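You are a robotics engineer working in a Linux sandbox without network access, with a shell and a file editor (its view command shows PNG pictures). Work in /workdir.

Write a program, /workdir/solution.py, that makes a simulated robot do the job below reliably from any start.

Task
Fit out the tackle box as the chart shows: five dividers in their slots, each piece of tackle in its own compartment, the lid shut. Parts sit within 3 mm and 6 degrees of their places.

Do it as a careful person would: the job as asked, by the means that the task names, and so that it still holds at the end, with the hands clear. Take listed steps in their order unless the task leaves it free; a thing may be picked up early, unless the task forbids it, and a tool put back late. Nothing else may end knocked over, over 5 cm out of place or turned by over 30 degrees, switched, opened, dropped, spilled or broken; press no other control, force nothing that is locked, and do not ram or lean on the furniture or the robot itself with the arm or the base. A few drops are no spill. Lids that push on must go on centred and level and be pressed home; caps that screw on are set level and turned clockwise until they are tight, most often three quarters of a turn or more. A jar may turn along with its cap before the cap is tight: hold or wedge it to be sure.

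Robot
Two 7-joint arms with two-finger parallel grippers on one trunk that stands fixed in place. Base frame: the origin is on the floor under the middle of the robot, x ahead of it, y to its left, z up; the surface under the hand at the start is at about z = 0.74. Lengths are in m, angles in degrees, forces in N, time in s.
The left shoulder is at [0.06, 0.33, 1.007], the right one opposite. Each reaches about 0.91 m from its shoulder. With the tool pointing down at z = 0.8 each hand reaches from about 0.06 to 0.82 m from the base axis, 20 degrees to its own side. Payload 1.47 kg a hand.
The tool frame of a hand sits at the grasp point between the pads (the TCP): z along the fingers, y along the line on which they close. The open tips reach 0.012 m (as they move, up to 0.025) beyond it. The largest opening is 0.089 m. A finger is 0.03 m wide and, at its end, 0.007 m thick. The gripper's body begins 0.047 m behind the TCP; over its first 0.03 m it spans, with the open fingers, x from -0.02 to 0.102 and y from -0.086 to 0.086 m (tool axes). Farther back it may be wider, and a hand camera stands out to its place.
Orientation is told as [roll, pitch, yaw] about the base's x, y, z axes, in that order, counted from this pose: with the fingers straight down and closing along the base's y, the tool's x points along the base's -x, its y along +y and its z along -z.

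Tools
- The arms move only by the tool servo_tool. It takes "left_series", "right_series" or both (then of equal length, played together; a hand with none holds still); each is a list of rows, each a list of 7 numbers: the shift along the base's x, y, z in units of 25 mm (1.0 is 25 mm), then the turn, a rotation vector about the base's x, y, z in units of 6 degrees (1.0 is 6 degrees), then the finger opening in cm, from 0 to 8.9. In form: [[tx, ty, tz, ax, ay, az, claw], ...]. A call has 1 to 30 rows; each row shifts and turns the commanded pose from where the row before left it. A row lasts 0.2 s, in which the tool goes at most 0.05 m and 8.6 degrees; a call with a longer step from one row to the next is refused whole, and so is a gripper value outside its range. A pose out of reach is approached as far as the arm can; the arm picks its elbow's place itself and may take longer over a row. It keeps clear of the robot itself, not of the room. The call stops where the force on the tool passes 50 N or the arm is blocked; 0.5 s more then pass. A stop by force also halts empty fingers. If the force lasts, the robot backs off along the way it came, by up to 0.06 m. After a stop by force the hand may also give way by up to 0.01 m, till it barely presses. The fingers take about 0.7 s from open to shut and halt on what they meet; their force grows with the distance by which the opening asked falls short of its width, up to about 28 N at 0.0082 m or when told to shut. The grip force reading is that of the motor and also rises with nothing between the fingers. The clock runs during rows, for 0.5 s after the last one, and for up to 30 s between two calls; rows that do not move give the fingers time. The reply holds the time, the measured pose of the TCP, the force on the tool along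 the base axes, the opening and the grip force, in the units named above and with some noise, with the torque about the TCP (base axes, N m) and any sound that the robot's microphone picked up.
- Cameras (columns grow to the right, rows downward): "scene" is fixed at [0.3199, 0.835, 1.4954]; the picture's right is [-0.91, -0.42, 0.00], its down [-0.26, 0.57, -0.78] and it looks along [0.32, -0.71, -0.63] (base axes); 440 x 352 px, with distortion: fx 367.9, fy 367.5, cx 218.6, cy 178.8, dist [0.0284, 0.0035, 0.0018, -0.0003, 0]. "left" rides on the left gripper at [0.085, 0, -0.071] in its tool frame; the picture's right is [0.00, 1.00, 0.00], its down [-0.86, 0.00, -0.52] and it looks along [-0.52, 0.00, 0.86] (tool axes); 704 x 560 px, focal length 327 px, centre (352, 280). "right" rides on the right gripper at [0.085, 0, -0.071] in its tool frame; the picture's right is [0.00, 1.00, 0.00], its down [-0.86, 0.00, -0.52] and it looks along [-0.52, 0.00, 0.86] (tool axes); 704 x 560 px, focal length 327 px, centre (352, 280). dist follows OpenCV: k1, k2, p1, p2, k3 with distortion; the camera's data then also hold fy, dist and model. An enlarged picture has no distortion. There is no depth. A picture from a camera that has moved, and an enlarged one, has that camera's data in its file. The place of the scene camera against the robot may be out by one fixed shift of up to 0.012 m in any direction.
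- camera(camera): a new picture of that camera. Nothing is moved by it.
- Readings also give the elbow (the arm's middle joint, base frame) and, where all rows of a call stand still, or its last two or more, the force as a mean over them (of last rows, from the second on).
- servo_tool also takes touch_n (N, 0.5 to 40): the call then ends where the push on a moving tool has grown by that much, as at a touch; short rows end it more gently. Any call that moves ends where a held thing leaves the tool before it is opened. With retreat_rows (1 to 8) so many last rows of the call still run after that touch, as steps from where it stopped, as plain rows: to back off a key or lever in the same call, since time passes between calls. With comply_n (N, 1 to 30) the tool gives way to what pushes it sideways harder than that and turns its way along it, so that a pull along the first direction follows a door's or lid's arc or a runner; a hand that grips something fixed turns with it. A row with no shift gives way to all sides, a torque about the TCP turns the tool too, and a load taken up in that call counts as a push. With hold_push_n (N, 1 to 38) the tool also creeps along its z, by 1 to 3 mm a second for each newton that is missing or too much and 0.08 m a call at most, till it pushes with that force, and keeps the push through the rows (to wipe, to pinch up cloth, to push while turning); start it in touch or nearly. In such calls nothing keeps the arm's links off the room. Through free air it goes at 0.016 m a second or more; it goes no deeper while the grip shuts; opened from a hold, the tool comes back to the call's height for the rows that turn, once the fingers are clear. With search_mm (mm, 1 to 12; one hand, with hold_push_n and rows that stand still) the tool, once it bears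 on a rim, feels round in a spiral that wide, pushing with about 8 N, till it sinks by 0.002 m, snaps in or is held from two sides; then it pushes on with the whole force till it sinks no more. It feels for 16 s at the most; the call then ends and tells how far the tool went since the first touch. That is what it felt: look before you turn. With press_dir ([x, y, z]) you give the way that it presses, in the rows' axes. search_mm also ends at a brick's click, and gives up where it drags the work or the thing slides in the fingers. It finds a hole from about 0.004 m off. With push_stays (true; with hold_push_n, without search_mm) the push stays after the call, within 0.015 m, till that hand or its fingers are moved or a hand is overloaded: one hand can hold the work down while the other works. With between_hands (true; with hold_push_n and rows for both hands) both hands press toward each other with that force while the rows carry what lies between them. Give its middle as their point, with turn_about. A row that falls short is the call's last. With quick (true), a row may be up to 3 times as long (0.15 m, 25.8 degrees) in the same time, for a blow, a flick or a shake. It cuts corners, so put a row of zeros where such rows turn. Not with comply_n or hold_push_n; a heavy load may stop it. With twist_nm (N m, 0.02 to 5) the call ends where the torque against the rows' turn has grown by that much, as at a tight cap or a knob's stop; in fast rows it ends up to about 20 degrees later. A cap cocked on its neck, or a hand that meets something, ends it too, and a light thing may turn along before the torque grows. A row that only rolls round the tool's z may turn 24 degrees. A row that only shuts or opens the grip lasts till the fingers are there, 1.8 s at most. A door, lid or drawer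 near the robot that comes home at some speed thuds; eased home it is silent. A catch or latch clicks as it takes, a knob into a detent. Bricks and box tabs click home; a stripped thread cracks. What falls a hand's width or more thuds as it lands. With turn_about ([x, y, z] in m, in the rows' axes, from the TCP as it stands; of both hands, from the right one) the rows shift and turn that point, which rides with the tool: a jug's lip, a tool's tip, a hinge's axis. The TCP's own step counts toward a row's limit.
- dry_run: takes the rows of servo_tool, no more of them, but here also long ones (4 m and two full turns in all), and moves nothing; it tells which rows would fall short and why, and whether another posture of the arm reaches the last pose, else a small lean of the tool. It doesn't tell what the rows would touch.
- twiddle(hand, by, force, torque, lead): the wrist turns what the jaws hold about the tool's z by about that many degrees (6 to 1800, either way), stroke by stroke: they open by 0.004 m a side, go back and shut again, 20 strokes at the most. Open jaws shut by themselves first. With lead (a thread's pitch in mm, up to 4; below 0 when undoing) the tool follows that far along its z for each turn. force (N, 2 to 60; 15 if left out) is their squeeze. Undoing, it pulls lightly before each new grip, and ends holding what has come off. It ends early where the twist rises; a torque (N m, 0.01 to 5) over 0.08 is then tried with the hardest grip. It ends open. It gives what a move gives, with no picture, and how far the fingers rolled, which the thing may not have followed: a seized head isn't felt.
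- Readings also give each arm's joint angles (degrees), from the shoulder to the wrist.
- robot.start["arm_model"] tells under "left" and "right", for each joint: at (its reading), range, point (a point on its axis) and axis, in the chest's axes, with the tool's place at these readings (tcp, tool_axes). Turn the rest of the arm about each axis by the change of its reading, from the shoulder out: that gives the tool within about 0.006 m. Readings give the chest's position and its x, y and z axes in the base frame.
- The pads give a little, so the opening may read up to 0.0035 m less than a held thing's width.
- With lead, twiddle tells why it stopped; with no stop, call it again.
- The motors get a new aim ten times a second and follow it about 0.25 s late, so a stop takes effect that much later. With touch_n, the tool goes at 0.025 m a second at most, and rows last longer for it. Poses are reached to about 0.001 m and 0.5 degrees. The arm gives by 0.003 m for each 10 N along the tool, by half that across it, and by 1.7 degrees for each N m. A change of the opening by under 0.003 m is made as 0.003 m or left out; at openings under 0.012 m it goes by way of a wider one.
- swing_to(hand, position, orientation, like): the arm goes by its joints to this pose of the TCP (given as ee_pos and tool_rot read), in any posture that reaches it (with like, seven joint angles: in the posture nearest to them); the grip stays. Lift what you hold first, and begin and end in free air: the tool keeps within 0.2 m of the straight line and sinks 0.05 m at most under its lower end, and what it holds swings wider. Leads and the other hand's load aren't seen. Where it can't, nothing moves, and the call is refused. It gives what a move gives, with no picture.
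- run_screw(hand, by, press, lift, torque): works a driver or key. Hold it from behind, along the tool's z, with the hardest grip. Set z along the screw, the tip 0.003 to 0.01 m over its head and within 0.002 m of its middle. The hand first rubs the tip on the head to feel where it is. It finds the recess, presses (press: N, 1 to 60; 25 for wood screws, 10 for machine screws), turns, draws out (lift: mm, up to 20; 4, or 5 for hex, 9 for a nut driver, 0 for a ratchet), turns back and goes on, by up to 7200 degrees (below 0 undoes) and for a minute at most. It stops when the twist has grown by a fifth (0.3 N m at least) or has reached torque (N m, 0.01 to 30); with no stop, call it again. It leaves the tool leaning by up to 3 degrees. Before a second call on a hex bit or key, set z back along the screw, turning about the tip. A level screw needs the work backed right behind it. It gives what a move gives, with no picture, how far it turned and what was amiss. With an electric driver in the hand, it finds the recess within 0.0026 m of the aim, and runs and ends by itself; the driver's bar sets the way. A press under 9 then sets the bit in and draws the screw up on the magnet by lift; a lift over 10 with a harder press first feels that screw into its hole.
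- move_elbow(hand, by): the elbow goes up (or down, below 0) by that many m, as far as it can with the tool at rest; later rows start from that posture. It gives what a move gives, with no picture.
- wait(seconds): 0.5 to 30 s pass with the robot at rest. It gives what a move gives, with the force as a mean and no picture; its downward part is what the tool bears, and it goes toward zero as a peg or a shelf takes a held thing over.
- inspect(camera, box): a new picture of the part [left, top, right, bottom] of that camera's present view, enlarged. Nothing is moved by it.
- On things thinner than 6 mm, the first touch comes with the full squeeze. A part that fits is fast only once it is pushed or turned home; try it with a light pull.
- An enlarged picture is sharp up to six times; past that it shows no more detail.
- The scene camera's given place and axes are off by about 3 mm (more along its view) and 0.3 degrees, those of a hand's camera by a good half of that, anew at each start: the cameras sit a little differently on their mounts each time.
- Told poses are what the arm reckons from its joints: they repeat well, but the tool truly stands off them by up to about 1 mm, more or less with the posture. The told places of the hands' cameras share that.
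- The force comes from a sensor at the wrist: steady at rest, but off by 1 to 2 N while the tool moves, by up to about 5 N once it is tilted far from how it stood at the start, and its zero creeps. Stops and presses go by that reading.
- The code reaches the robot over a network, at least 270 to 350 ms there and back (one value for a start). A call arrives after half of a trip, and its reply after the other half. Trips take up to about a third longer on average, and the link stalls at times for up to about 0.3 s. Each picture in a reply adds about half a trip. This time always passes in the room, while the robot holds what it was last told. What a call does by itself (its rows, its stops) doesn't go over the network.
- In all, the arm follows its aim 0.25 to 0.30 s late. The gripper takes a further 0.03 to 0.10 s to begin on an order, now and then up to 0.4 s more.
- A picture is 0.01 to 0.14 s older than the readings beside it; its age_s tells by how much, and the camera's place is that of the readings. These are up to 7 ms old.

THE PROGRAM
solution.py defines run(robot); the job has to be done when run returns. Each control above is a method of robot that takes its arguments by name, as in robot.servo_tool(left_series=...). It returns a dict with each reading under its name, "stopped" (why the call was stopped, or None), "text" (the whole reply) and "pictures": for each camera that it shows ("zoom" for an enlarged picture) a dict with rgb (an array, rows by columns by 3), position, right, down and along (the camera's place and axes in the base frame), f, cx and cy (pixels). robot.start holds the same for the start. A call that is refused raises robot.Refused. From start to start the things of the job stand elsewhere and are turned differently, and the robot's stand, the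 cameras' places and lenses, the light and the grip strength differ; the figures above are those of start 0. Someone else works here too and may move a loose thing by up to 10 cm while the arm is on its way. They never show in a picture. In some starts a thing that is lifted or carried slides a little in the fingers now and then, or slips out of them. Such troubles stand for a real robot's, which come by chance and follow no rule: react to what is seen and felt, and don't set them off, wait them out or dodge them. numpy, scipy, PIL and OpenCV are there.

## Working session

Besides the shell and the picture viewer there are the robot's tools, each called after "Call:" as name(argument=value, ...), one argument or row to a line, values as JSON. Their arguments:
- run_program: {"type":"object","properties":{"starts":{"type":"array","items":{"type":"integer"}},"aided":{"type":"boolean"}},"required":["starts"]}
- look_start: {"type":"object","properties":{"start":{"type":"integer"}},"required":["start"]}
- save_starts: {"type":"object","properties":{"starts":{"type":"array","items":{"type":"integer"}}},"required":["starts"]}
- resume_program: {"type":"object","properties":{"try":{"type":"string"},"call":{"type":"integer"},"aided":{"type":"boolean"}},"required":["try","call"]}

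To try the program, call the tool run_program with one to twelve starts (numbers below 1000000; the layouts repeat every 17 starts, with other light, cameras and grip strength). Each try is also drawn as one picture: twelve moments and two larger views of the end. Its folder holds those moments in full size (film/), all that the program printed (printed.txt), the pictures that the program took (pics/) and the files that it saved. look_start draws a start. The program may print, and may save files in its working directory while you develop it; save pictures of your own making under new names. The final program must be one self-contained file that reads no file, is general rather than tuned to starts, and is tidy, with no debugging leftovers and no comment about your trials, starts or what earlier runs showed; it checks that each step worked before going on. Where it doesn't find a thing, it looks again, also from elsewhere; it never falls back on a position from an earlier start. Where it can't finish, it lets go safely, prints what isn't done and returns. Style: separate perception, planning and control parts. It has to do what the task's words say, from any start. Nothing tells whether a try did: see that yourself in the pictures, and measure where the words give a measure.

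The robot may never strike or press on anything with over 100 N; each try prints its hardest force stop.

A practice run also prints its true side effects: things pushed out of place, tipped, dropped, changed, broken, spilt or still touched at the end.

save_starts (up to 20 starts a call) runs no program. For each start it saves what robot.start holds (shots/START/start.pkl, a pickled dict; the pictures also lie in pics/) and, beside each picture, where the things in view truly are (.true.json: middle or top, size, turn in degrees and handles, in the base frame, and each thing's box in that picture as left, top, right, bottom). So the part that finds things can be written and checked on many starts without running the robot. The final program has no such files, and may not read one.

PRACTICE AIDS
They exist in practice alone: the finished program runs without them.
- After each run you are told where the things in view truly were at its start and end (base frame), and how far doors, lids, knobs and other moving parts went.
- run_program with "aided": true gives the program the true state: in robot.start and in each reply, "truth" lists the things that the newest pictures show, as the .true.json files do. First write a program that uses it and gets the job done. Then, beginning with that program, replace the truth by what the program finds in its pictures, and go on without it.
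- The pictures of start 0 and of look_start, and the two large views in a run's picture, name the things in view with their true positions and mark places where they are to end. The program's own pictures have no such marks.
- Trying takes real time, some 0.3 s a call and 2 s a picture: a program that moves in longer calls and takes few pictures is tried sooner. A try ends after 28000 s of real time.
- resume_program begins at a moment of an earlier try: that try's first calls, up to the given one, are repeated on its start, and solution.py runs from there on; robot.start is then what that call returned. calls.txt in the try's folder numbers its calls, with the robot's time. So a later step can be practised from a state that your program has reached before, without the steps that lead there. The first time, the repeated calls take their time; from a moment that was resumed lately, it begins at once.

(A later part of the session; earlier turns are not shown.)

```bash
cd /workdir && cat src/n_scout.py; cat dev/hooks.py; cat dev/build.sh; ls dev | head -150 | tr '\n' ' '
```

```text
class Scout:
    """Moves the cameras about and keeps the scene up to date with what they show."""

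    def __init__(self, mover):
        self.mover, self.rig, self.scene = mover, mover.rig, mover.scene
        self.offset = Pose()

    def views_from(self, hand, poses):
        """A view from each of the poses that the hand gets to."""
        for pose in poses:
            try:
                self.mover.travel(hand, hand.reach.within(pose), WIDE_OPEN)
            except Setback:
                continue
            yield hand.look()

    def close_views(self, hand, where, apart_from=None):
        """Views from near by of the point that where() gives, each from another side than the one before."""
        scene, taken = self.scene, []
        while True:
            point, obstacles = where(), scene.obstacles(apart_from)
            options = [(view[0] + abs(wrap(yaw - hand.wound_yaw)) / 60 + 3 * (yaw in taken), yaw, view[1])
                       for yaw in range(0, 360, 45) if not taken or abs(wrap(yaw - taken[-1])) > 80
                       for view in [close_view(hand.reach, point, yaw, obstacles)] if view]
            options.sort(key=lambda option: option[0])
            taken.append(options[self.mover.travel_to_any(hand, [option[2] for option in options], WIDE_OPEN)][1])
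            yield self.check_box(hand)[0] if scene.is_over_box(point, 0.06) else hand.look()

    def hands_for(self, point):
        """The hands, the one that is better placed for a point first."""
        return sorted(self.rig.hands, key=lambda hand: np.linalg.norm(point - hand.reach.shoulder)
                      + 0.4 * min(np.linalg.norm(point - hand.pose.p), 0.4))

    # ---- Box and chart

    def balance_colours(self):
        for hand in self.rig.hands:
            self.mover.park(hand)
            hand.white = white_point(hand.picture())

    def find_box(self):
        for hand in self.rig.hands:
            self.mover.park(hand.other)
            places = ((0.45, 0.06), (0.35, 0.0), (0.55, 0.1), (0.45, 0.3))
            for view in self.views_from(hand, (tool_pose([x, y * hand.sign, 1.05]) for x, y in places)):
                box = find_box(view)
                if box is not None:
                    self.scene.move_box(box)
                    return
        raise Setback("the box wasn't found")

    def calibrate(self, hand):
        """Learns how the hand's camera sits on its mount, from views of the box at several turns of the wrist."""
        self.mover.park(hand.other)
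        for height in (0.17, 0.2, 0.15):
            over = self.scene.box.apply([-0.04, 0.04 * hand.sign, height])
            poses = [tool_pose(over, yaw * hand.sign, pitch) for yaw, pitch in ((0, 0), (60, 10), (130, 0))]
            views = list(self.views_from(hand, poses))
            boxes = [follow_box(view, self.scene.box) for view in views]
            if len(views) == len(poses) and all(box is not None and box.apart(boxes[0])[0] < 0.015 for box in boxes):
                error, box = calibrate_mount(views, boxes)
                if rims_agree(views, box):
                    hand.mount_error = error
                    self.scene.move_box(box)
                    return
            self.scene.move_box(next((box for box in boxes[::-1] if box is not None), self.scene.box))
        raise Setback(f"the {hand.side} camera couldn't be set against the box")

    def chart_views(self, hand, side):
        """Views toward the back of the table on one side; where a drawing shows, one aimed right at it follows."""
        self.mover.park(hand.other)
        x, y = self.scene.box.p[:2]
        poses = (tool_pose([max(x - back, 0.38), y + aside * side, 1.02], yaw * side, pitch)
                 for back, aside, yaw, pitch in ((0.1, 0.29, 5, -49), (0.15, 0.36, -8, -42), (0.05, 0.24, 18, -54),
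                                                 (0.1, 0.29, 40, -45), (0.15, 0.1, -10, -45)))
        for view in self.views_from(hand, poses):
            yield view
            aims = [view.camera.p + view.rays(corners.mean(0)) for corners in drawing_corners(view)]
            yield from self.views_from(hand, (camera_pose(view.camera.p, aim, 16.0) for aim in aims[:1]))

    def read_chart(self):
        charts = (read_chart(view) for across, hand in product((1, -1), self.rig.hands)
                  for view in self.chart_views(hand, across * hand.sign))
        self.scene.chart = next(filter(None, charts), None)
        if self.scene.chart is None:
            raise Setback("the chart couldn't be read")

    def check_box(self, hand):
        """Takes the box's pose from a view of this hand, as it stands; gives the view and that pose, if it shows."""
        view = hand.look()
        box = follow_box(view, self.scene.box)
        if box is not None:
            self.scene.move_box(box)
        return view, box

    def watch(self, hand, point=None, zoom=1.0):
        """Views of the box, or of a point over it, from a hand and from its partner, in terms of the first one's arm.

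        The arms reckon their places slightly differently; the box, which both cameras see, ties them together.
        """
        far_view, far_box = self.check_box(hand.other)
        view, box = self.check_box(hand)
        if box is None and far_box is None:
            raise Setback("the box is out of sight")
        if box is not None and far_box is not None and box.apart(far_box)[0] < 0.008:
            offset = box @ far_box.inverse()
            self.offset = offset if hand is self.rig.left else offset.inverse()
        offset = self.offset if hand is self.rig.left else self.offset.inverse()
        if box is None:
            self.scene.move_box(offset @ far_box)
        if point is not None:
            far_view = hand.other.look(point, zoom)
        far_view.camera = offset @ far_view.camera
        return [far_view, view]

    def views_of_box(self, place):
        """Two close views of a place, given in the box's frame, taken while the box stood still."""
        scene = self.scene
        for hand in self.hands_for(scene.box.apply(place)):
            views, box = [], scene.box
            try:
                for view in islice(self.close_views(hand, lambda: scene.box.apply(place)), 4):
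                    views, box = [*(views if scene.box.apart(box)[0] < 0.005 else []), view], scene.box
                    if len(views) == 2:
                        return views
            except Setback:
                continue
        raise Setback("the box couldn't be looked into")

    def check_slot(self, slot, views=None):
        """Notes whether a divider sits in a slot, from the views if they show it, else from close ones."""
        scene = self.scene
        scene.seated.discard(slot)
        if (views and is_seated(views, divider_seat(scene.box, *slot), scene.screens())
                or is_seated(self.views_of_box([lane_x(slot[0]), slot_y(slot[1]), 0.0]),
                             divider_seat(scene.box, *slot), scene.screens())):
            scene.seated.add(slot)
            scene.things = [thing for thing in scene.things if not scene.is_seated(thing)]

    def review_box(self):
        """Goes over all that should be in the box, and looks closer at whatever isn't plainly there."""
        scene = self.scene
        views, box = self.views_of_box([0, 0, 0.02]), scene.box
        doubted = [thing for thing in scene.things if scene.is_over_box(thing.pose.p)
                   and not sight_in_place(views, thing, scene.screens(thing))]
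        for slot in scene.chart.slots:
            self.check_slot(slot, views if scene.box.apart(box)[0] < 0.004 else None)
        for thing in doubted:
            if thing in scene.things:
                self.inspect(thing)

    def look_at_lid(self):
        for hand in self.rig.hands:
            self.mover.post(hand, (60, 72, 50, 85, 90, 75))
        views = [self.check_box(hand)[0] for hand in self.rig.hands]
        angle = lid_angle(views, self.scene.box)
        if angle is None:
            raise Setback("the lid's tab isn't in sight")
        self.scene.lid = angle

    # ---- Loose things

    def survey(self, hand, kinds, wide=False):
        """Looks over the hand's side of the table for things of these kinds, and for the boards."""
        scene, turn_out = self.scene, 25 * hand.sign
        places = [(0.36, 0.14, 0), (0.36, 0.40, 0), (0.6, 0.40, 0), (0.58, 0.2, 0), (0.62, 0.28, -15)]
        if wide:
            places = [(0.3, 0.02, 0), (0.5, 0.0, 0), (0.6, 0.12, -20), (0.45, 0.28, 0), (0.66, 0.42, -15),
                      (0.45, 0.55, 0), (0.28, 0.3, 10)]
            turn_out = 60 * hand.sign
        views = list(self.views_from(hand, (tool_pose([x, y * hand.sign, 1.0], turn_out * (1 - abs(pitch) / 20), pitch)
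                                            for x, y, pitch in places)))
        if not views:
            raise Setback(f"the {hand.side} hand couldn't look over the table")
        scene.board = find_board(views, BOARD, scene.board, scene.screens())
        scene.move_rack(find_board(views, RACK, scene.rack, scene.screens()))
        scene.bare[hand.side] = bare_table(views)
        for kind in kinds:
            self.note_things(views, kind)

    def note_things(self, views, kind):
        """Brings the loose things of a kind up to date with the views."""
        scene = self.scene
        found = [replace(thing, views=()) for thing in search_thing(views, kind, scene.screens())]
        if kind is DIVIDER and scene.rack:
            racked = [sight_racked(views, scene.rack, place, scene.screens()) for place in rack_places(scene.rack)]
            found = [replace(thing, views=thing.views[-1:]) for thing in racked] + found
        found = [thing for thing in found if thing.match > 0.55 and not scene.is_seated(thing)
                 and not any(is_part_of(thing, other) for other in scene.things)]
        known = [thing for thing in scene.things_of(kind) if not is_gone(views, thing, scene.screens())]
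        count = DIVIDER_COUNT - len(scene.seated) if kind is DIVIDER else 1
        scene.things = [thing for thing in scene.things if thing.kind is not kind] + distinct(found + known)[:count]

    def find(self, kind):
        """A close sighting of the next thing of a kind, looked for over ever more of the table and in the box."""
        scene = self.scene
        hands = self.rig.hands if kind is DIVIDER else self.rig.hands[::-1]
        if scene.stale:
            self.survey(hands[0], [kind] if kind is DIVIDER else [one for one in TACKLE if not scene.is_packed(one)])
            scene.stale = False
        searches = [partial(self.survey, hand, [kind], wide) for wide in (False, True) for hand in hands]
        searches.insert(1, lambda: self.note_things(self.views_of_box([0, 0, 0.02]), kind))
        while searches or scene.things_of(kind):
            thing = min(scene.things_of(kind), key=lambda one: (one.match > 0, one.pose.apart(scene.box)[0]),
                        default=None)
            if thing is None:
                searches.pop(0)()
            elif thing.views or self.inspect(thing):
                return thing
        raise Lost(f"the {kind.name} wasn't found")

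    def inspect(self, thing):
        """Sights a thing closely from two sides, and tells whether it did; else forgets the thing."""
        for hand in self.hands_for(thing.pose.p):
            try:
                if self.sight_closely(hand, thing):
                    return True
                break
            except Setback:
                continue
        self.scene.things.remove(thing)
        return False

    def sight_closely(self, hand, thing):
        scene, views, box = self.scene, [], self.scene.box
        for view in islice(self.close_views(hand, lambda: thing.pose.p, thing), 4):
            views, box = [*(views[-1:] if scene.box.apart(box)[0] < 0.005 else []), view], scene.box
            seen = sight_again(views, thing, scene.things, scene.screens(thing))
            if seen is None and len(views) > 1:
                views = views[-1:]
                seen = sight_again(views, thing, scene.things, scene.screens(thing))
            if seen is None:
                continue
            if scene.is_over_box(seen.pose.p) and seen.kind not in (DIVIDER, SINKER):
                view.enlarged = hand.look(seen.pose.p, min(0.135 / (seen.kind.half.max() + 0.015), 4.0))
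            shift = seen.pose.apart(thing.pose)[0]
            scene.stale |= thing.match > 0 and shift > 0.025
            if len(views) > 1 and shift < 0.04:
                thing.adopt(self.come_to_rest(views, seen, scene.screens(thing)))
                return True
            thing.pose = seen.pose
        return False

    def follow_boards(self, views):
        scene = self.scene
        scene.board = follow_board(views, BOARD, scene.board, scene.screens())
        scene.move_rack(follow_board(views, RACK, scene.rack, scene.screens()))

    def come_to_rest(self, views, seen, screens):
        """A sighting, refined by what the thing stands in or lies on."""
        scene = self.scene
        self.follow_boards(views)
        for place in rack_places(scene.rack) if seen.kind is DIVIDER and scene.rack else ():
            if place.apart(seen.pose)[0] < 0.018:
                racked = sight_racked(views, scene.rack, place, scene.screens())
                if racked.match > seen.match - 0.12:
                    return racked
        standing = seen.kind is TUB and scene.is_over_box(seen.pose.p) and stand_tub(views, seen, screens)
        if standing:
            return standing
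        lying = (seen.kind is SPOOL and settle_spool(views, seen, scene.spool_rests(seen.pose.p), screens)
                 or settle(views, seen, scene.levels(seen), screens))
        return sharpened(views, lying, screens) if scene.is_on_box_floor(lying) else lying

    def confirm(self, hand, thing):
        """Refines a sighting by a view from where the hand stands; tells whether the thing is still just there."""
        scene, expected = self.scene, thing.pose
        view = self.check_box(hand)[0] if scene.is_over_box(expected.p) else hand.look()
        if scene.is_racked(thing):
            self.follow_boards([view])
            shows = sight_racked([view], scene.rack, thing.pose, scene.screens()).match > 0.45
        else:
            shows = sight_in_place([view], thing, scene.screens(thing))
            if shows:
                boxed, screens = scene.is_on_box_floor(thing), scene.screens(thing)
                unmoved = shows.pose.apart(expected)[0] < (0.005 if boxed else 0.0035)
                views = [*(earlier for earlier in thing.views[-2:] if unmoved and earlier.side == hand.side), view]
                lying = fit_lying(views, thing.kind, thing.pose, screens)
                thing.adopt(sharpened(views, lying, screens) if boxed else lying)
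        if not shows:
            thing.views = ()
        return bool(shows) and thing.pose.apart(expected)[0] < 0.012

    def in_hand(self, hand):
        """Measures the box, and how the load sits between the fingers; tells whether the load showed clearly."""
        load, tool = hand.load, hand.pose
        views = self.watch(hand, (tool @ load.pose).p, 3.0 if load.kind is DIVIDER else 2.0)
        seen = sight_held(views, load.kind, tool @ load.pose, tool.R, self.scene.screens())
        held = tool.inverse() @ seen.pose
        hand.load = Load(load.kind, held, hand.gap) if load.kind is DIVIDER else load.slid(held, hand.gap)
        return seen.match > 0.5


# ---- dev hooks
import pickle as _pk, time as _tm, traceback as _tb
_S=dict(n=0,truth={},job=None,t0=_tm.time(),div=[],log=open('log.txt','w'),stops=0)
_KEY={'minnow':'minnow','pencil':'pencil','crank':'crank','popper':'popper','sinker':'sinker','bead tub':'tub','float':'float','leader spool':'spool','divider':'yellow divider'}
def _log(*a):
    print('[%d %.0fs]'%(_S['n'],_S['job'].rig.readings['t'] if _S['job'] else 0),*a,file=_S['log'],flush=True)
_print=print
def print(*a,**k):
    if 'file' not in k: _print('[%d]'%_S['n'],*[str(x)[:150] for x in a]); _log('PRINT',*a)
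    else: _print(*a,**k)
_call=Rig.call
def _c(self,control,**a):
    _S['n']+=1
    if _S['n']==_S.get('limit',1150): raise KeyboardInterrupt
    r=_call(self,control,**a)
    if r.get('truth') and control in('camera','inspect'):
        _S['last']=r['truth']
    extra=[l[:160] for l in r['text'].split('\n') if control=='servo_tool' and not l.startswith(('left_','right_','chest','t:')) and 'joints allow' not in l and l.strip()]
    if extra: _log('  reply',str(extra)[:130])
    if control=='dry_run' and 'fall short' in r['text']: _log('  dry',r['text'][:200].replace('\n',' '))
    if control=='swing_to': _log('unwound',a['hand'],_v(r[a['hand']+'_joint angles']))
    return r
Rig.call=_c
_look=Hand.look
def _l(self,at=None,zoom=1.0):
    v=_look(self,at,zoom); sc=_S['job'].scene; v.n=_S['n']; v.truth=_S.get('last')
    if _S.get('keep',True):
        _pk.dump(dict(pic=dict(rgb=(v.rgb*self.white*255).round().astype(np.uint8),position=v.camera.p,right=v.camera.R[:,0],down=v.camera.R[:,1],along=v.camera.R[:,2],f=v.focal,cx=v.centre[0]+.5,cy=v.centre[1]+.5),white=self.white,hands=[(b.pose.p,b.pose.R,b.half) for b in v.hands],truth=v.truth,box=sc.box and (sc.box.p,sc.box.R),side=self.side,seated=set(sc.seated),things=[(t.kind.name,t.pose.p,t.pose.R,t.match) for t in sc.things],tool=(self.pose.p,self.pose.R),load=self.load and (self.load.kind.name,self.load.pose.p,self.load.pose.R,self.load.width),board=sc.board and (sc.board.p,sc.board.R),rack=sc.rack and (sc.rack.p,sc.rack.R)),open('v%03d.pkl'%v.n,'wb'))
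    return v
Hand.look=_l
def _tr(kind,p):
    c=[t for t in (_S.get('last') or []) if _KEY[kind.name] in t['name']]
    return min(c,key=lambda t:np.linalg.norm(np.array(t['centre'])-p)) if c else None
def _v(a): return ','.join('%.0f'%x for x in a)
def _err(kind,pose):
    t=_tr(kind,pose.p); tilt=angle_between(pose.R[:,2],UP)
    if not t: return 'at %s y%.0f t%.0f'%(_v(pose.p*1000),pose.yaw,tilt)
    return 'err %s yaw %.0f tilt %.0f/%s'%(_v((pose.p-t['centre'])*1000),wrap(pose.yaw-t['yaw']-(90 if kind is DIVIDER else 180),180 if kind is DIVIDER else 360) if kind.form!='round' else 0,tilt,t['tilt'])
def _wrap(cls,name,after=None,before=None):
    f=getattr(cls,name); static=isinstance(cls.__dict__[name],staticmethod)
    def g(*a,**k):
        if before: before(*a,**k)
        t=_tm.time(); r=f(*a,**k); _S['dt']=_tm.time()-t
        if after: after(r,*a,**k)
        return r
    setattr(cls,name,staticmethod(g) if static else g)
def _t(p): return '%s y%.0f l%.0f'%(_v(p.p*1000),lean_and_yaw(p.R)[1],angle_between(p.R[:,2],-UP))
def _inbox(s,t):
    if t.kind is DIVIDER or not s.scene.is_over_box(t.pose.p): return ''
    c=s.scene.chart.compartments[t.kind]; return 'OFF %s y%.0f'%(_v((s.scene.box.local(t.pose.p)-c.middle)[:2]*1000),wrap(t.pose.yaw-s.scene.box.yaw-90))
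_wrap(Scout,'inspect',lambda r,s,t:_log('inspect',r,t.kind.name,'m%.2f'%t.match,_err(t.kind,t.pose),_inbox(s,t),[v.n for v in t.views]))
_wrap(Scout,'confirm',lambda r,s,h,t:_log('confirm',r,'m%.2f %s'%(t.match,_err(t.kind,t.pose))))
_wrap(Scout,'in_hand',lambda r,s,h:_log('in_hand',r,_err(h.load.kind,h.pose@h.load.pose),'moved %.1fmm %.1fdeg'%(1000*_S['held'].apart(h.load.pose)[0],_S['held'].apart(h.load.pose)[1]),'gap',h.gap),lambda s,h:_S.update(held=h.load.pose))
_wrap(Scout,'survey',lambda r,s,h,k,w=False:_log('survey',h.side,w,' '.join('%s %.2f'%(t.kind.name[:3],t.match) for t in s.scene.things if t.kind in k),'board',s.scene.board and _v(s.scene.board.p*1000),'rack',s.scene.rack and _v(s.scene.rack.p*1000)))
_wrap(Scout,'calibrate',lambda r,s,h:_log('cal',h.side,h.mount_error.p.round(4),turn_vector(h.mount_error.R).round(2),s.scene.box.p.round(4),round(s.scene.box.yaw,1)))
_wrap(Scout,'read_chart',lambda r,s:_log('chart',s.scene.chart.slots,[(c.lane,c.left,c.head) for c in s.scene.chart.compartments.values()]))
_wrap(Scout,'check_slot',lambda r,s,sl,v=None:_log('slot',sl,sl in s.scene.seated,_err(DIVIDER,divider_seat(s.scene.box,*sl))))
_wrap(Handler,'choose',lambda r,s,t,re,b=():_log('choose',t.kind.name,'%.0fs'%_S['dt'],r and '%s %s open %.0f/%.1f -> %s drop %.0f shift %.0f'%(r[0].side,_t(r[1].tool),1000*r[1].opening,1000*r[1].load.width,_t(r[2].tool),1000*r[2].drop,1000*np.linalg.norm(r[2].shift))))
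_wrap(Handler,'pick',lambda r,s,h,t,g:_log('picked gap',h.gap))
_wrap(Handler,'drag',lambda r,s,h,t,g:(print if r else _log)('drag',t.kind.name,r,len(g),_t(h.pose),'%.0fs'%_S['dt']))
_wrap(Handler,'put_on_table',lambda r,s,h,t:print('set down',s.scene.things[-1].kind.name,_v(s.scene.things[-1].pose.p*1000)))
_wrap(Handler,'let_go',None,lambda s,h,o,d:_log('let go',_t(h.pose),'drop %.0f'%(1000*d),'F',h.reading('ft_force')))
_gr=Hand.grip
def _g(self,gap):
    g=self.gap; _gr(self,gap)
    if _S.get('letting'): _log('   grip',g,'ask %.4f'%gap,'->',self.gap)
Hand.grip=_g
_wrap(Handler,'let_go',lambda r,s,h,o,d:(_S.update(letting=0),_log('   lifted F',h.reading('ft_force'))),lambda *a:_S.update(letting=1))
_wrap(Scout,'look_at_lid',lambda r,s:_log('lid',s.scene.lid,[t.get('now') for t in _S.get('last') or [] if 'lid' in t['name']]))
_mb=Scene.move_box
def _m(self,box):
    if self.box is not None and self.box.apart(box)[0]>0.006: print('box moved',_v((box.p-self.box.p)*1000))
    _mb(self,box)
Scene.move_box=_m
_att=Job.attempt
def _a(self,step,*a):
    def g(*a):
        try: return step(*a)
        except (ValueError,cv2.error): _print(_tb.format_exc()[-700:]); raise
    return _att(self,g,*a)
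Job.attempt=_a
def _verdict(job):
    T={}
    for cam in ('scene','left','right'):
        for t in job.rig.call('camera',camera=cam).get('truth') or []: T[t['name'],str(t['centre'])]=t
    T=list(T.values()); b=[t for t in T if t['name']=='tackle box']
    if not b: return
    box=level_pose(*b[0]['centre'][:2],RIM_Z,b[0]['yaw']+90); out=[]
    for k,c in job.scene.chart.compartments.items():
        for t in T:
            if _KEY[k.name] in t['name']:
                d=(box.local(t['centre'])-c.middle)*1000; out.append('%s %.0f,%.0f,%.0f%s t%d'%(k.name[:3],d[0],d[1],d[2]+33-1000*k.half[2],' y%d'%wrap(t['yaw']+180-box.yaw-90) if k.form=='long' else '',t['tilt']))
    _print('END',' | '.join(out),'lid',[t['now'] for t in T if 'lid' in t['name']])
def _main(job): job.do()
def run(robot):
    job=_S['job']=Job(robot)
    try:
        _main(job)
    except (Exception,KeyboardInterrupt): _print(_tb.format_exc()[-900:])
    finally:
        if job.scene.chart: _verdict(job)
        job.finish()
        _print('calls',_S['n'],'t',job.rig.readings['t'],'real %.0f'%(_tm.time()-_S['t0']))
#!/bin/bash
# build.sh [extra files]: library -> dev/lib.py ; library + extra -> solution.py
cd /workdir; cat src/*.py > dev/lib.py
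if [ "$1" == "lib" ]; then exit; fi
cat src/*.py "$@" > solution.py
a.png after.txt b.png ba0.py base.py before.txt build.sh c.png colstat.py data.py drags.py e1.py e2.py e3.py e4.py ed.py fh.pkl final_a.py final_b.py final_c.py final_d.py final_e.py glare.pkl hooks.py ib.pkl ib.py jb.py lg.sh lib.py lib_old.py m_left0.png m_left1.png m_right0.png m_right1.png m_scene0.png m_scene1.png meas.py meas2.py mkres.py mont.py r052.txt r053.txt r058.txt r059.txt r064.txt reg.py resume.py sc.py t1.py t133.py t2.py t220.py t220b.py t3.py t4.py t5.py t_a.py t_alias.py t_all.py t_box.py t_cf.py t_chart.py t_chart2.py t_chart3.py t_col.py t_div.py t_drop.py t_end.py t_end2.py t_fh.py t_fh2.py t_fit.py t_fl.py t_fl2.py t_fl3.py t_flat.py t_gain.py t_glare.py t_glare2.py t_ib2.py t_ib3.py t_ib4.py t_ib5.py t_ib6.py t_ib7.py t_inbox.py t_lab.py t_lid.py t_lid2.py t_lid3.py t_light.py t_off.py t_plan.py t_rack.py t_roll.py t_search.py t_seat.py t_seq.py t_sh.py t_show.py t_sp.py t_stray.py t_tab.py t_top.py t_tub.py t_w4.py t_white.py t_white2.py t_white3.py tile.py tk.py trk.py truth.py u1.py u10.py u2.py u3.py u4.py u5.py u6.py u7.py u8.py u9.py unused.py util.py vis.py wb.py white.pkl x1.py x2.py x20.py x21.py x3.py x30.py x31.py x32.py x33.py x34.py x35.py x36.py x37.py x38.py x39.py x4.py x40.py x41.py x42.py x43.py x44.py x45.py 
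```

```bash
cd /workdir && cat src/a_head.py src/j_plan.py; sed -n 1,470p src/k_scene.py
```

```text
"""Fits out a tackle box as its chart shows: dividers, then tackle, then the lid.

The file has six parts: geometry, the models of the things, perception, planning, control, and the job itself.
Lengths are in metres and angles in degrees.
"""
import heapq
from collections import Counter
from dataclasses import dataclass, field, replace
from functools import cached_property, lru_cache, partial, reduce
from itertools import islice, product, takewhile

import cv2
import numpy as np
from scipy import ndimage
from scipy.optimize import least_squares, linear_sum_assignment
from scipy.spatial import ConvexHull
from scipy.spatial.transform import Rotation

# ======================================================================================================================
# Geometry
# ======================================================================================================================

UP = np.array([0.0, 0.0, 1.0])
FINGERS_DOWN = np.diag([-1.0, 1.0, -1.0])


def turn(vector):
    """The rotation matrix of a rotation vector."""
    return cv2.Rodrigues(np.radians(np.asarray(vector, float)))[0]


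def turn_vector(matrix):
    return Rotation.from_matrix(matrix).as_rotvec(degrees=True)


def spin(yaw):
    return turn(UP * yaw)


def unit(vector):
    return np.asarray(vector, float) / np.linalg.norm(vector)


def wrap(angle, period=360.0):
    return (angle + period / 2) % period - period / 2


def cross(a, b):
    return np.array([a[1] * b[2] - a[2] * b[1], a[2] * b[0] - a[0] * b[2], a[0] * b[1] - a[1] * b[0]])


def angle_between(a, b):
    return float(np.degrees(np.arctan2(np.linalg.norm(cross(a, b)), np.dot(a, b))))


def heading(vector):
    return float(np.degrees(np.arctan2(vector[1], vector[0])))


def swing(source, target):
    """The shortest rotation vector that takes one direction to another."""
    axis = cross(source, target)
    return axis / max(np.linalg.norm(axis), 1e-12) * angle_between(source, target)


def grid(*axes):
    return np.stack(np.meshgrid(*axes, indexing="ij"), -1).reshape(-1, len(axes))


@dataclass(frozen=True, eq=False)
class Pose:
    """A frame: its origin p and the matrix R whose columns are its axes."""
    p: np.ndarray = field(default_factory=lambda: np.zeros(3))
    R: np.ndarray = field(default_factory=lambda: np.eye(3))

    def __matmul__(self, other):
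        return Pose(self.p + self.R @ other.p, self.R @ other.R)

    def inverse(self):
        return Pose(-self.R.T @ self.p, self.R.T)

    def apply(self, points):
        return np.asarray(points, float) @ self.R.T + self.p

    def local(self, points):
        return (np.asarray(points, float) - self.p) @ self.R

    def shifted(self, vector):
        return Pose(self.p + vector, self.R)

    def turned(self, vector):
        """Turned about its own origin by a rotation vector given in the base's axes."""
        return Pose(self.p, turn(vector) @ self.R)

    def raised(self, height):
        return self.shifted(UP * height)

    def at_height(self, z):
        return self.raised(z - self.p[2])

    def turned_about(self, point, vector):
        return Pose(point + turn(vector) @ (self.p - point), turn(vector) @ self.R)

    def apart(self, other):
        """The distance and the angle between two poses."""
        return float(np.linalg.norm(self.p - other.p)), float(np.linalg.norm(turn_vector(self.R @ other.R.T)))

    @property
    def yaw(self):
        return heading(self.R[:, 0])


def level_pose(x, y, z, yaw):
    return Pose(np.array([x, y, z], float), spin(yaw))


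def tool_pose(position, yaw=0.0, pitch=0.0, roll=0.0):
    """A tool pose with the fingers down; a positive pitch swings the finger tips toward the hand camera's side."""
    return Pose(np.array(position, float), spin(yaw) @ turn([0, pitch, 0]) @ turn([roll, 0, 0]) @ FINGERS_DOWN)


def lean_and_yaw(matrix):
    """Splits a tool's orientation into a yaw of the upright tool and a lean (a rotation vector) after it."""
    lean = swing(-UP, matrix[:, 2])
    return lean, heading((turn(-lean) @ matrix @ FINGERS_DOWN)[:, 0])


# ======================================================================================================================
# Planning
# ======================================================================================================================

@dataclass(frozen=True, eq=False)
class Reach:
    """What one arm can reach, from its model."""
    shoulder: np.ndarray
    length: float
    wrist_back: float
    wrist_aside: float
    sign: int

    @staticmethod
    def of(readings, side):
        model = readings["arm_model"][side]
        points = np.array(model["point"])
        wrist = Pose(np.array(model["tcp"]), np.array(model["tool_axes"]).T).local(points[5])
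        length = np.linalg.norm(points[3] - points[1]) + np.linalg.norm(points[5] - points[3])
        return Reach(points[1] + readings["chest position"], length, -wrist[2], np.hypot(*wrist[:2]),
                     1 if side == "left" else -1)

    def spare(self, tool):
        """How much farther the arm could stretch at that pose."""
        shoulder = tool.local(self.shoulder)
        return self.length - np.hypot(shoulder[2] + self.wrist_back, np.hypot(*shoulder[:2]) - self.wrist_aside)

    def middle_yaw(self, tool):
        """The yaw at which the last joint is in the middle of its range of nearly one turn."""
        return heading(tool.p - self.wrist_back * tool.R[:, 2] - self.shoulder) + 180 * self.sign

    def within(self, tool, spare=0.02):
        """The pose, drawn toward the shoulder until the arm has that much to spare."""
        toward = unit((self.shoulder - tool.p) * [1, 1, 0])
        poses = (tool.shifted(toward * way) for way in np.arange(0, 0.4, 0.01))
        return next((pose for pose in poses if self.spare(pose) >= spare), tool)

    def strain(self, tool):
        """A cost for a pose that stretches the arm or winds up the wrist; infinite out of reach."""
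        spare = self.spare(tool)
        if spare < 0.012:
            return np.inf
        spare_turn = 180 - abs(wrap(lean_and_yaw(tool.R)[1] - self.middle_yaw(tool)))
        return 150 * max(0.035 - spare, 0) + max(25 - spare_turn, 0) * (0.15 if spare > 0.08 else 0.4)

    def sweep(self, start, yaw, goals, step, turn_step=8.0):
        """Poses along straight moves through the goals, which turn the way round that the last joint allows."""
        poses = []
        for goal in goals:
            lean, (last_lean, last_yaw) = lean_and_yaw(start.R)[0], lean_and_yaw(goal.R)
            last_yaw, middle = yaw + wrap(last_yaw - yaw), self.middle_yaw(goal)
            if abs(last_yaw - middle) > 183 and (abs(last_yaw - yaw) > 20 or np.linalg.norm(goal.p - start.p) > 0.12):
                last_yaw = middle + wrap(last_yaw - middle)
            angle = np.linalg.norm(last_lean - lean) + abs(last_yaw - yaw)
            count = int(np.ceil(max(np.linalg.norm(goal.p - start.p) / step, angle / turn_step, 1)))
            poses += [Pose(start.p + t * (goal.p - start.p),
                           turn(lean + t * (last_lean - lean)) @ spin(yaw + t * (last_yaw - yaw)) @ FINGERS_DOWN)
                      for t in np.arange(1, count + 1) / count]
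            start, yaw = goal, last_yaw
        return poses


def lean_cost(rise):
    """A cost for a tool whose fingers point along a direction with that z."""
    return (np.degrees(np.arccos(np.clip(-rise, -1, 1))) / 12) ** 2


@lru_cache(maxsize=None)
def hand_points(fifths_of_mm):
    gap = fifths_of_mm / 5000
    return (np.concatenate([block.surface(0.004) for block in finger_blocks(gap)]),
            np.concatenate([block.surface(0.014) for block in body_blocks(gap)]))


def finger_points(tool, gap):
    return tool.apply(hand_points(round(gap * 5000))[0])


def body_points(tool, gap):
    return tool.apply(hand_points(round(gap * 5000))[1])


def distances(points, obstacles, enough):
    """The least distance of the points from each obstacle that may be nearer than enough; below 0 inside it."""
    columns = np.ascontiguousarray(points.T)
    low, high = columns.min(1), columns.max(1)
    middle, radius = (low + high) / 2, np.linalg.norm(high - low) / 2
    return (float(obstacle.distance(points).min()) for obstacle in obstacles
            if obstacle.distance(middle) - radius < enough)


def clearance(points, obstacles, enough=0.03):
    return min([enough, *distances(points, obstacles, enough)])


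def is_clear(points, obstacles, margin):
    return all(distance >= margin for distance in distances(points, obstacles, margin))


def hand_clearance(tool, gap, obstacles, enough=0.03):
    return clearance(body_points(tool, gap), obstacles, clearance(finger_points(tool, gap), obstacles, enough))


def nearby(obstacles, point, radius):
    """The obstacles within a radius of a point, nearest first."""
    return sorted((obstacle for obstacle in obstacles if obstacle.distance(point) < radius),
                  key=lambda obstacle: obstacle.distance(point))


@dataclass
class Scene:
    """What is known of the table at present. It is stale once something is found to have been moved."""
    box: Pose = None
    lid: float = LID_OPEN
    chart: Chart = None
    board: Pose = None
    rack: Pose = None
    things: list = field(default_factory=list)
    seated: set = field(default_factory=set)
    bare: dict = field(default_factory=dict)
    stale: bool = False

    def move_box(self, box):
        """Takes a new pose of the box; what lies in it goes along."""
        box = box.at_height(RIM_Z)
        for thing in self.things:
            if self.is_over_box(thing.pose.p):
                thing.pose = box @ self.box.inverse() @ thing.pose
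        self.box = box

    def move_rack(self, rack):
        """Takes a new pose of the rack; what stands in it goes along."""
        for thing in filter(self.is_racked, self.things):
            thing.pose = rack @ self.rack.inverse() @ thing.pose
        self.rack = rack

    def things_of(self, kind):
        return [thing for thing in self.things if thing.kind is kind]

    def is_over_box(self, point, margin=0.0):
        return (np.abs(self.box.local(point)[:2]) < BOX_HALF + margin).all()

    def is_on_box_floor(self, thing):
        return (self.is_over_box(thing.pose.p) and thing.pose.apply(thing.kind.points)[:, 2].min() < FLOOR_Z + 0.002
                and flattened(thing.kind, thing.pose).apart(thing.pose)[1] < 5)

    def is_racked(self, thing):
        return thing.kind is DIVIDER and self.rack is not None and any(
            thing.pose.apart(place)[0] < 0.008 and thing.pose.apart(place)[1] < 1 for place in rack_places(self.rack))

    def is_seated(self, thing):
        return thing.kind is DIVIDER and any(thing.pose.apart(divider_seat(self.box, *slot))[0] < 0.012
                                             for slot in self.seated)

    def is_packed(self, kind):
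        return any(thing.match > 0 and lies_in(thing, self.box, self.chart.compartments[kind])
                   for thing in self.things_of(kind))

    def levels(self, thing):
        """The heights on which a thing may lie where it is."""
        def over(board, kind, margin):
            points = board.local(thing.pose.apply(thing.kind.rough_skin))
            return (np.abs(points[:, :2]) < kind.half[:2] + margin).all(1)

        if self.is_over_box(thing.pose.p):
            return (FLOOR_Z,) if thing.pose.p[2] < RIM_Z - 0.008 else (FLOOR_Z, RIM_Z)
        edge = -0.008 if thing.kind is DIVIDER else 0.005
        if self.rack is None or over(self.rack, RACK, edge).any():
            return TABLE_Z, BOARD_Z, BOARD_Z + RAIL_HEIGHT
        if self.board and over(self.board, BOARD, 0.0).all():
            return (BOARD_Z,)
        return (TABLE_Z, BOARD_Z) if self.board is None or over(self.board, BOARD, edge).any() else (TABLE_Z,)

    def spool_rests(self, point):
        """The poses in which the spool can lie with its middle over a point: flat, or leaning on the board's edge."""
        if self.is_over_box(point):
            return [SPOOL.resting(Pose(point), FLOOR_Z)]
        outward = np.ones(3)
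        if self.board:
            local = self.board.local(point) * [1, 1, 0]
            outward = self.board.R @ (local - np.clip(local, -BOARD.half, BOARD.half))
        gap = np.linalg.norm(outward)
        leaning = spin(heading(outward)) @ turn([0, np.interp(gap, (0, 0.005, 0.018, 0.022), (38, 33, 19, 17)), 0])
        return [SPOOL.resting(Pose(point, axes), level) for axes, level, can_be in (
            (np.eye(3), BOARD_Z, gap < 0.003), (leaning, TABLE_Z, 0 < gap < 0.025), (np.eye(3), TABLE_Z, gap > 0.019))
            if can_be]

    def room(self, points):
        """How far round each of the points the table is bare."""
        cells = ((points[:, :2] - WORK_AREA[0]) / PLAN_CELL).T
        return np.max([np.zeros(len(points))]
                      + [ndimage.map_coordinates(plan, cells, order=0) for plan in self.bare.values()], 0)

    def boards(self):
        return (board_blocks(self.board) if self.board else []) + (rack_blocks(self.rack) if self.rack else [])

    def screens(self, thing=None):
        """What may hide a thing from a camera."""
        if self.box is None:
            return []
        blocks = wall_blocks(self.box) + lid_blocks(self.box, self.lid) + ([self.chart.block] if self.chart else [])
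        blocks += [Block(divider_seat(self.box, *slot), DIVIDER.half) for slot in self.seated]
        if thing is not None:
            blocks += [Block(other.pose, DIVIDER.half) for other in self.things_of(DIVIDER) if other is not thing]
            points = thing.pose.apply(thing.kind.rough_skin)
            blocks += [block for block in nearby(self.boards(), thing.pose.p, 0.04)
                       if block.corners()[:, 2].max() > min(points[:, 2].max(), BOARD_Z + RAIL_HEIGHT - 0.0005)
                       and is_clear(points, [block], -0.002)]
        return blocks

    def obstacles(self, apart_from=None):
        return ([TABLE] + self.screens() + ([floor_block(self.box), *rib_blocks(self.box)] if self.box else [])
                + self.boards() + [thing for thing in self.things if thing is not apart_from])


def lies_in(thing, box, cell):
    """Whether a thing lies down in a compartment."""
    points = box.local(thing.pose.apply(thing.kind.points)) - cell.middle
    return (np.abs(points[:, :2]) < cell.half + 0.005).all() and points[:, 2].max() < -0.001


def faces_right(thing, box, cell):
    """Whether a thing is turned roughly as the chart shows it."""
    if thing.kind.form == "long":
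        return abs(wrap(thing.pose.yaw - box.yaw - 90 * cell.head)) < 45
    return thing.kind is not TUB or thing.pose.R[2, 2] > 0.7


def neat_pose(thing, box, cell):
    """The thing's pose, slid to the middle of a compartment and turned along its lane."""
    pose = thing.pose.shifted((box.apply(cell.middle) - thing.pose.apply([*thing.kind.centre, 0])) * [1, 1, 0])
    return pose.turned(UP * wrap(box.yaw + 90 - pose.yaw, 180)) if thing.kind.form == "long" else pose
< truncated lines 360-415 >
...ost, tool
    return None


def watch_posts(box, sign, bearings):
    """Tool poses at one side of the box, from which the camera sees what is held over it."""
    return [camera_pose(box.apply(spin(-sign * bearing) @ [-0.35, 0, 0.15]), box.p) for bearing in bearings]


# ---- Taking hold and letting go --------------------------------------------------------------------------------------

@dataclass(frozen=True, eq=False)
class Load:
    """A thing between the fingers: its pose in the tool frame and the opening that it leaves them."""
    kind: Kind
    pose: Pose
    width: float

    @property
    def opening(self):
        """An opening that just frees it."""
        return self.width + (0.008 if self.kind is DIVIDER else 0.0022)

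    def slid(self, pose, width):
        """The load at another pose between the fingers, which keep it in their middle."""
        return Load(self.kind, pose.shifted([0, self.pose.p[1] - pose.p[1], 0]), width)

    def points(self, tool):
        return (tool @ self.pose).apply(self.kind.rough_skin)


@dataclass(frozen=True, eq=False)
class Grasp:
    """A tool pose round a thing, the load that it makes, and the opening to come with."""
    tool: Pose
    load: Load
    opening: float

    @property
    def way_in(self):
        return most_downward(self.tool.R[:, 1])


@dataclass(frozen=True, eq=False)
class Rest:
    """A pose in which a thing may be left, from which heights it may be let go, and how far along x it may be off."""
    pose: Pose
    cost: float
    drops: tuple
    leeway: float = 0.0


@dataclass(frozen=True, eq=False)
class Release:
    """Where to let go of a thing for a rest; it is then above that rest by the drop and beside it by the shift."""
    rest: Rest
    tool: Pose
    drop: float
    shift: np.ndarray


COST_LIMIT = 52.0
BOX_REACH = 0.672  # From a shoulder to the middle of a box whose back lane and lid the hand can still get at.
GENTLE_DROP, SNUG_DROP = 0.012, 0.0095
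TURNING_HOLDS = (Hold(0.0055), Hold(0.0055, 0.009, 0, 1), Hold(0.0055, -0.009, 0, 1))
PLAYS = ((0.0045, 9), (0.007, 5), (0.012, 2), (0.018, 0))  # By how much open fingers clear a thing, and its cost.
PAD = grid(np.linspace(-PAD_HALF, PAD_HALF, 61), [0.0], np.linspace(-0.012, 0, 13))


def most_downward(closing):
    return unit(closing * closing[2] - UP)


def closing_lines(thing):
    """The directions along which the fingers may close on a thing, each with the pose to go by and the holds."""
    kind, pose = thing.kind, thing.pose
    if kind.form == "plate":
        by_edges = tuple(Hold(0.0013, place, 0, 2) for place in (-0.01, 0.01, 0.0))
        lines = [(pose.R[:, 1], kind.holds)] if abs(pose.R[2, 1]) < 0.8 else []
        lines += [(line, by_edges) for line in pose.R.T[::2] if abs(line[2]) < 0.55 and abs(pose.R[2, 1]) > 0.3]
        return [(sign * line, pose, holds) for line, holds in lines for sign in (-1, 1)]
    axis = pose.R[:, 0 if kind.form == "long" else 2]
    upright = abs(axis[2]) > 0.7
    level = unit(cross(axis, [0, 1, 0] if upright else UP))
    lines = [turn(axis * angle) @ level for angle in range(0, 360, 15 if upright else 10)]
    if kind.form == "long":
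        return [(line, pose, kind.holds) for line in lines if abs(line[2]) < 0.55]
    stands = axis[2] > 0.7 or (upright and kind is SPOOL)

    def rolled(line):
        return Pose(pose.p, np.column_stack([cross(line, axis), line, axis]))

    by_ends = [(sign * axis, rolled(level), (Hold(0.004, 0, 0, 3),)) for sign in (-1, 1) if abs(axis[2]) < 0.4]
    return by_ends + [(line, rolled(line), kind.holds if stands else TURNING_HOLDS)
                      for line in lines if abs(line[2]) < 0.55]


def tips_at(pose, axes, hold):
    """The tool's axes at the middle between the finger tips, placed for a hold on a thing."""
    line, pad = axes[:, 1], PAD @ axes.T
    along, down = min(pose.R.T, key=lambda axis: abs(axis[2]) + 5 * abs(axis @ line)), most_downward(line)
    if hold.side:
        corner = PAD_HALF * axes[:, 0] * -np.sign(hold.side * along @ axes[:, 0])
        return Pose(pose.p + hold.place * along - corner + hold.bite / (axes[:, 2] @ down) * axes[:, 2], axes)
    depth = pad @ down
    chord = (pad @ along)[depth > depth.max() - 0.003]
    middle = (chord.max() + chord.min()) / 2
    return Pose(pose.p + (hold.place - middle) * along + (hold.bite - depth.max()) * down, axes)


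def grasp_at(kind, pose, tips, hold, obstacles):
    """The cost of the best grasp with the finger tips about as given, and that grasp; None where there's no room."""
    skin, down = tips.local(pose.apply(kind.skin)), most_downward(tips.R[:, 1])
    between = skin[(np.abs(skin[:, 0]) <= PAD_HALF) & (skin[:, 2] <= 0), 1]
    if len(between) < 4:
        return None
    width, thin = np.ptp(between), kind is DIVIDER and hold not in kind.holds
    asides = (0,) if hold.side or thin else (0, -0.004, 0.004, -0.008, 0.008)
    shorts = (0, 0.0015, 0.003)[:2 if hold.side else 3] if hold.bite > 0.005 and kind is not SINKER else (0,)
    near, margin = nearby(obstacles, tips.p, 0.07), 0.0001 if thin else 0.0012

    def has_room(tool, play):
        return all(is_clear(finger_points(tool.shifted(-back * down), width + 1.15 * play), near,
                            margin / 2 if 0 < play < 0.005 else margin) for back in (0, 0.015))

    options = []
    for aside, short in product(asides, shorts):
        cost = abs(aside) * 300 + short * 1500
        tool = tips.shifted(tips.R @ [aside, 0, -tip_reach(width)] - short * down)
        if all(cost < option[0] for option in options) and has_room(tool, 0.0):
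            plays = takewhile(lambda way: has_room(tool, way[0]), PLAYS)
            options += [(cost + extra, play, tool) for play, extra in plays]
    if not options:
        return None
    cost, play, tool = min(options, key=lambda option: option[0])
    room = min(clearance(body_points(tool.shifted(-back * down), gap), obstacles, 0.015)
               for back, gap in ((0, width + play), (0.065, max(width + play, 0.05))))
    grasp = Grasp(tool, Load(kind, tool.inverse() @ pose, width), width + play)
    return (cost + 300 * (0.015 - room), grasp) if room > 0.005 else None


def release_at(reach, load, rest, obstacles, give=0.0):
    """The cost of letting go as near to a rest as the hand has room for, and that release; None where it has none.

    The fingers' margin is less by the give.
    """
    lowest = rest.pose @ load.pose.inverse()
    if reach.strain(lowest.raised(0.04)) == np.inf:
        return None
    near, options = nearby(obstacles, lowest.p, 0.06), []
    margins = ((load.width, 0.0004),) if load.kind in SNUG else ((load.width, 0.001), (load.opening, 0.0005))

    def fits(tool):
        return (all(is_clear(finger_points(tool.raised(up), gap), near, margin - give)
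                    for up, (gap, margin) in product((0, 0.008, 0.016), margins))
                and is_clear(body_points(tool, load.opening), obstacles, 0.004))

    for slide in (0, 0.0015, -0.0015, 0.003, -0.003, 0.0038, 0.005, -0.005, 0.007):
        shift, cost = slide * unit(rest.pose.R[:, 0] * [1, 1, 0] + 1e-9), (slide / 0.002) ** 2
        if abs(slide) > rest.leeway or any(cost >= option[0] for option in options):
            continue
        if fits(lowest.shifted(shift).raised(rest.drops[1])):
            drop = next(drop for drop in (*np.arange(*rest.drops, 0.0015), rest.drops[1])
                        if fits(lowest.shifted(shift).raised(drop)))
            options.append((cost + (drop / 0.004) ** 2, Release(rest, lowest.shifted(shift).raised(drop), drop, shift)))
    if not options:
        return None
    cost, release = min(options, key=lambda option: option[0])
    room = clearance(body_points(release.tool, load.opening), obstacles, 0.01)
    cost += reach.strain(release.tool.raised(0.03)) + 300 * (0.01 - room)
    return (cost, release) if cost < np.inf else None


def in_order(options, work_out, patience=25):
    """Yields (cost, result), cheap ones first; work_out gives an option's further cost and its result, or None."""
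    ready = []
    for number, (cost, *option) in enumerate(sorted(options, key=lambda option: option[0])):
        while ready and (ready[0][0] <= cost or len(ready) >= patience):
            yield heapq.heappop(ready)[::2]
        worked = work_out(*option) if cost < COST_LIMIT else None
        if worked:
            heapq.heappush(ready, (cost + worked[0], number, worked[1]))
    yield from (entry[::2] for entry in sorted(ready))


def plan_releases(reach, load, rests, obstacles):
    """The ways, best first, to leave a load in one of the rests; those that are a tight fit come last."""
    options = [(rest.cost + lean_cost(rest.pose.R[2] @ load.pose.R[2]), rest) for rest in rests]
    for give in (0.0, 0.0005):
        yield from in_order(options, partial(release_at, reach, load, obstacles=obstacles, give=give))


def approaches(reach, thing):
    """The ways to come at a thing: each one's cost, the thing's pose to go by, the finger tips' pose and the hold."""
    pitches = (0, -8, 8, -16, 16, -24, 24, -34, 34, -45, 45, -52, 52)
    for (line, pose, holds), pitch in product(closing_lines(thing), pitches):
        along = turn(line * pitch) @ most_downward(line)
        for hold in holds:
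            tips = tips_at(pose, np.column_stack([cross(line, along), line, along]), hold)
            cost = reach.strain(tips.shifted(0.03 * UP - 0.025 * along)) + lean_cost(along[2]) + 18 * line[2] ** 2
            if cost < COST_LIMIT:
                yield cost + hold.cost, pose, tips, hold


def plan_grasps(reach, thing, obstacles):
    """The easy grasps of a thing by each of its holds, best first, wherever it is to go."""
    ways = sorted(approaches(reach, thing), key=lambda way: way[0])
    options = [way for hold in {way[3] for way in ways} for way in islice((one for one in ways if one[3] == hold), 8)]
    return in_order(options, lambda *approach: grasp_at(thing.kind, *approach, obstacles))


def plan_transfers(reach, thing, rests, obstacles):
    """The pairs of a grasp and a release, best first, that bring a thing to one of the rests."""
    near, options = nearby(obstacles, thing.pose.p, 0.3), []
    ups, rest_costs = np.reshape([rest.pose.R[2] for rest in rests], (-1, 3)), [rest.cost for rest in rests]
    for cost, pose, tips, hold in approaches(reach, thing):
        costs = cost + lean_cost(ups @ pose.R.T @ tips.R[:, 2]) + rest_costs
        options += [(costs[index], (pose, tips, hold), rests[index]) for index in np.flatnonzero(costs < COST_LIMIT)]

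    @lru_cache(maxsize=None)
    def grasp_for(approach):
        return grasp_at(thing.kind, *approach, near)

    def work_out(approach, rest):
        grasp = grasp_for(approach)
        release = grasp and release_at(reach, grasp[1].load, rest, obstacles)
        return release and (grasp[0] + release[0], (grasp[1], release[1]))

    return in_order(options, work_out)


def compartment_rests(box, cell, kind, rough=False):
    """The ways to lie in a compartment as the chart shows it; if rough, any way up and let go from the rim's height."""
    if kind.form == "long":
        turns = [(0.15 * abs(roll) + (pitch / 4) ** 2,
                  spin(90 * cell.head) @ turn([0, kind.pitch + pitch, 0]) @ turn([roll, 0, 0]))
                 for roll, pitch in product((0, -7, 7, -18, 18) if rough else (0, -7, 7), (0, -7, 7))]
    else:
        sides = (0, 180) if kind is SPOOL else range(0, 360, 90) if rough else (0,)
        turns = [(3 * (roll != pitch), spin(yaw) @ turn([roll, pitch, 0]) @ turn([0, side, 0]))
                 for yaw, side in product(range(0, 360, 90), sides)
                 for roll, pitch in ((0, 0), (7, 0), (-7, 0), (0, 7), (0, -7))]
    leeway = cell.half[1] - kind.half[0] - 0.0015 if kind.form == "long" else 0.0
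    drops = (SNUG_DROP if kind in SNUG else 0.0, 0.034 if rough else GENTLE_DROP)
    return [Rest(kind.resting(box @ Pose(cell.middle, axes), FLOOR_Z + 0.0005), cost, drops, leeway)
            for cost, axes in turns]


def slot_rests(box, lane, slot):
    return [Rest(divider_seat(box, lane, slot) @ Pose(R=turn([over, 0, 0]) @ spin(yaw)), 0.0, (0.0, GENTLE_DROP))
            for over, yaw in product((0, 180), (0, 180))]


def table_turns(scene, kind, start, righting):
    """The costs and the orientations, in the box's axes, of the ways in which a thing may be set on the table.

    One move turns a thing over by a quarter at most. When righting, it has to end upright or more so than it starts;
    a squat thing that is left on the edge of its base drops onto that base.
    """
    if kind.form == "long":
        head = 90 * scene.chart.compartments[kind].head
        return [(abs(yaw) / 20 + (pitch / 6) ** 2 + abs(roll) / 6,
                 spin(head + yaw) @ turn([0, kind.pitch + pitch, 0]) @ turn([roll, 0, 0]))
                for yaw, pitch, roll in product((0, -45, 45, -90, 90, 180), (0, -12, 12), (0, -12, 12))]
    sides = [*range(0, 360, 90), *((-28, -14, 14, 28) if righting and kind in (TUB, SINKER) else ())]
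    tilts = [turn([0, side, 0]) @ spin(90 * (kind is DIVIDER)) for side in sides]
    upright = abs if kind in (SPOOL, DIVIDER) else float
    return [(abs(wrap(yaw, 180)) / (45 if abs(tilt[2, 2]) < 0.5 else 180)
             + min(2, 4 * np.sqrt(1 - upright(tilt[2, 2]))) * (1 if abs(tilt[2, 2]) < 0.5 else 3), spin(yaw) @ tilt)
            for tilt, yaw in product(tilts, range(0, 360, 30))
            if not righting or upright(tilt[2, 2]) > min(upright(start.R[2, 2]) + 0.5, 0.85)]


def table_rests(scene, kind, start, apart_from=None, righting=False):
    """Rests on bare parts of the table, preferably in front of the box, where both hands can get at a thing."""
    obstacles, ideal = scene.obstacles(apart_from)[1:], scene.box.apply([-BOX_HALF[0] - 0.045, 0, -BOX_HEIGHT])
    spots = np.pad(grid(*(np.arange(low, high, 0.01) for low, high in WORK_AREA.T)), ((0, 0), (0, 1)))
    spots = spots[scene.room(spots) > 0.03] + TABLE_Z * UP
    costs = (np.linalg.norm(spots - ideal, axis=1) + 0.4 * np.linalg.norm(spots - start.p, axis=1)
             - 2 * np.minimum(scene.room(spots), 0.055))
    chosen = []
    for spot in spots[np.argsort(costs)]:
        if (len(chosen) < 4 and all(np.linalg.norm(spot - other) > 0.07 for other in chosen)
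                and is_clear(spot + UP * np.array([[0.005], [0.06], [0.12]]), obstacles, 0.04)):
            chosen.append(spot)
    rests = [Rest(kind.resting(Pose(spot, scene.box.R @ axes), TABLE_Z), cost + 1.5 * number,
                  (0.0, 0.0 if kind is DIVIDER and abs(axes[2, 1]) < 0.5 else 0.006))
             for (number, spot), (cost, axes) in product(enumerate(chosen), table_turns(scene, kind, start, righting))]
    return [rest for rest in rests for points in [rest.pose.apply(kind.rough_skin)]
            if scene.room(points).min() > 0.015 and is_clear(points, obstacles, 0.02)]
```

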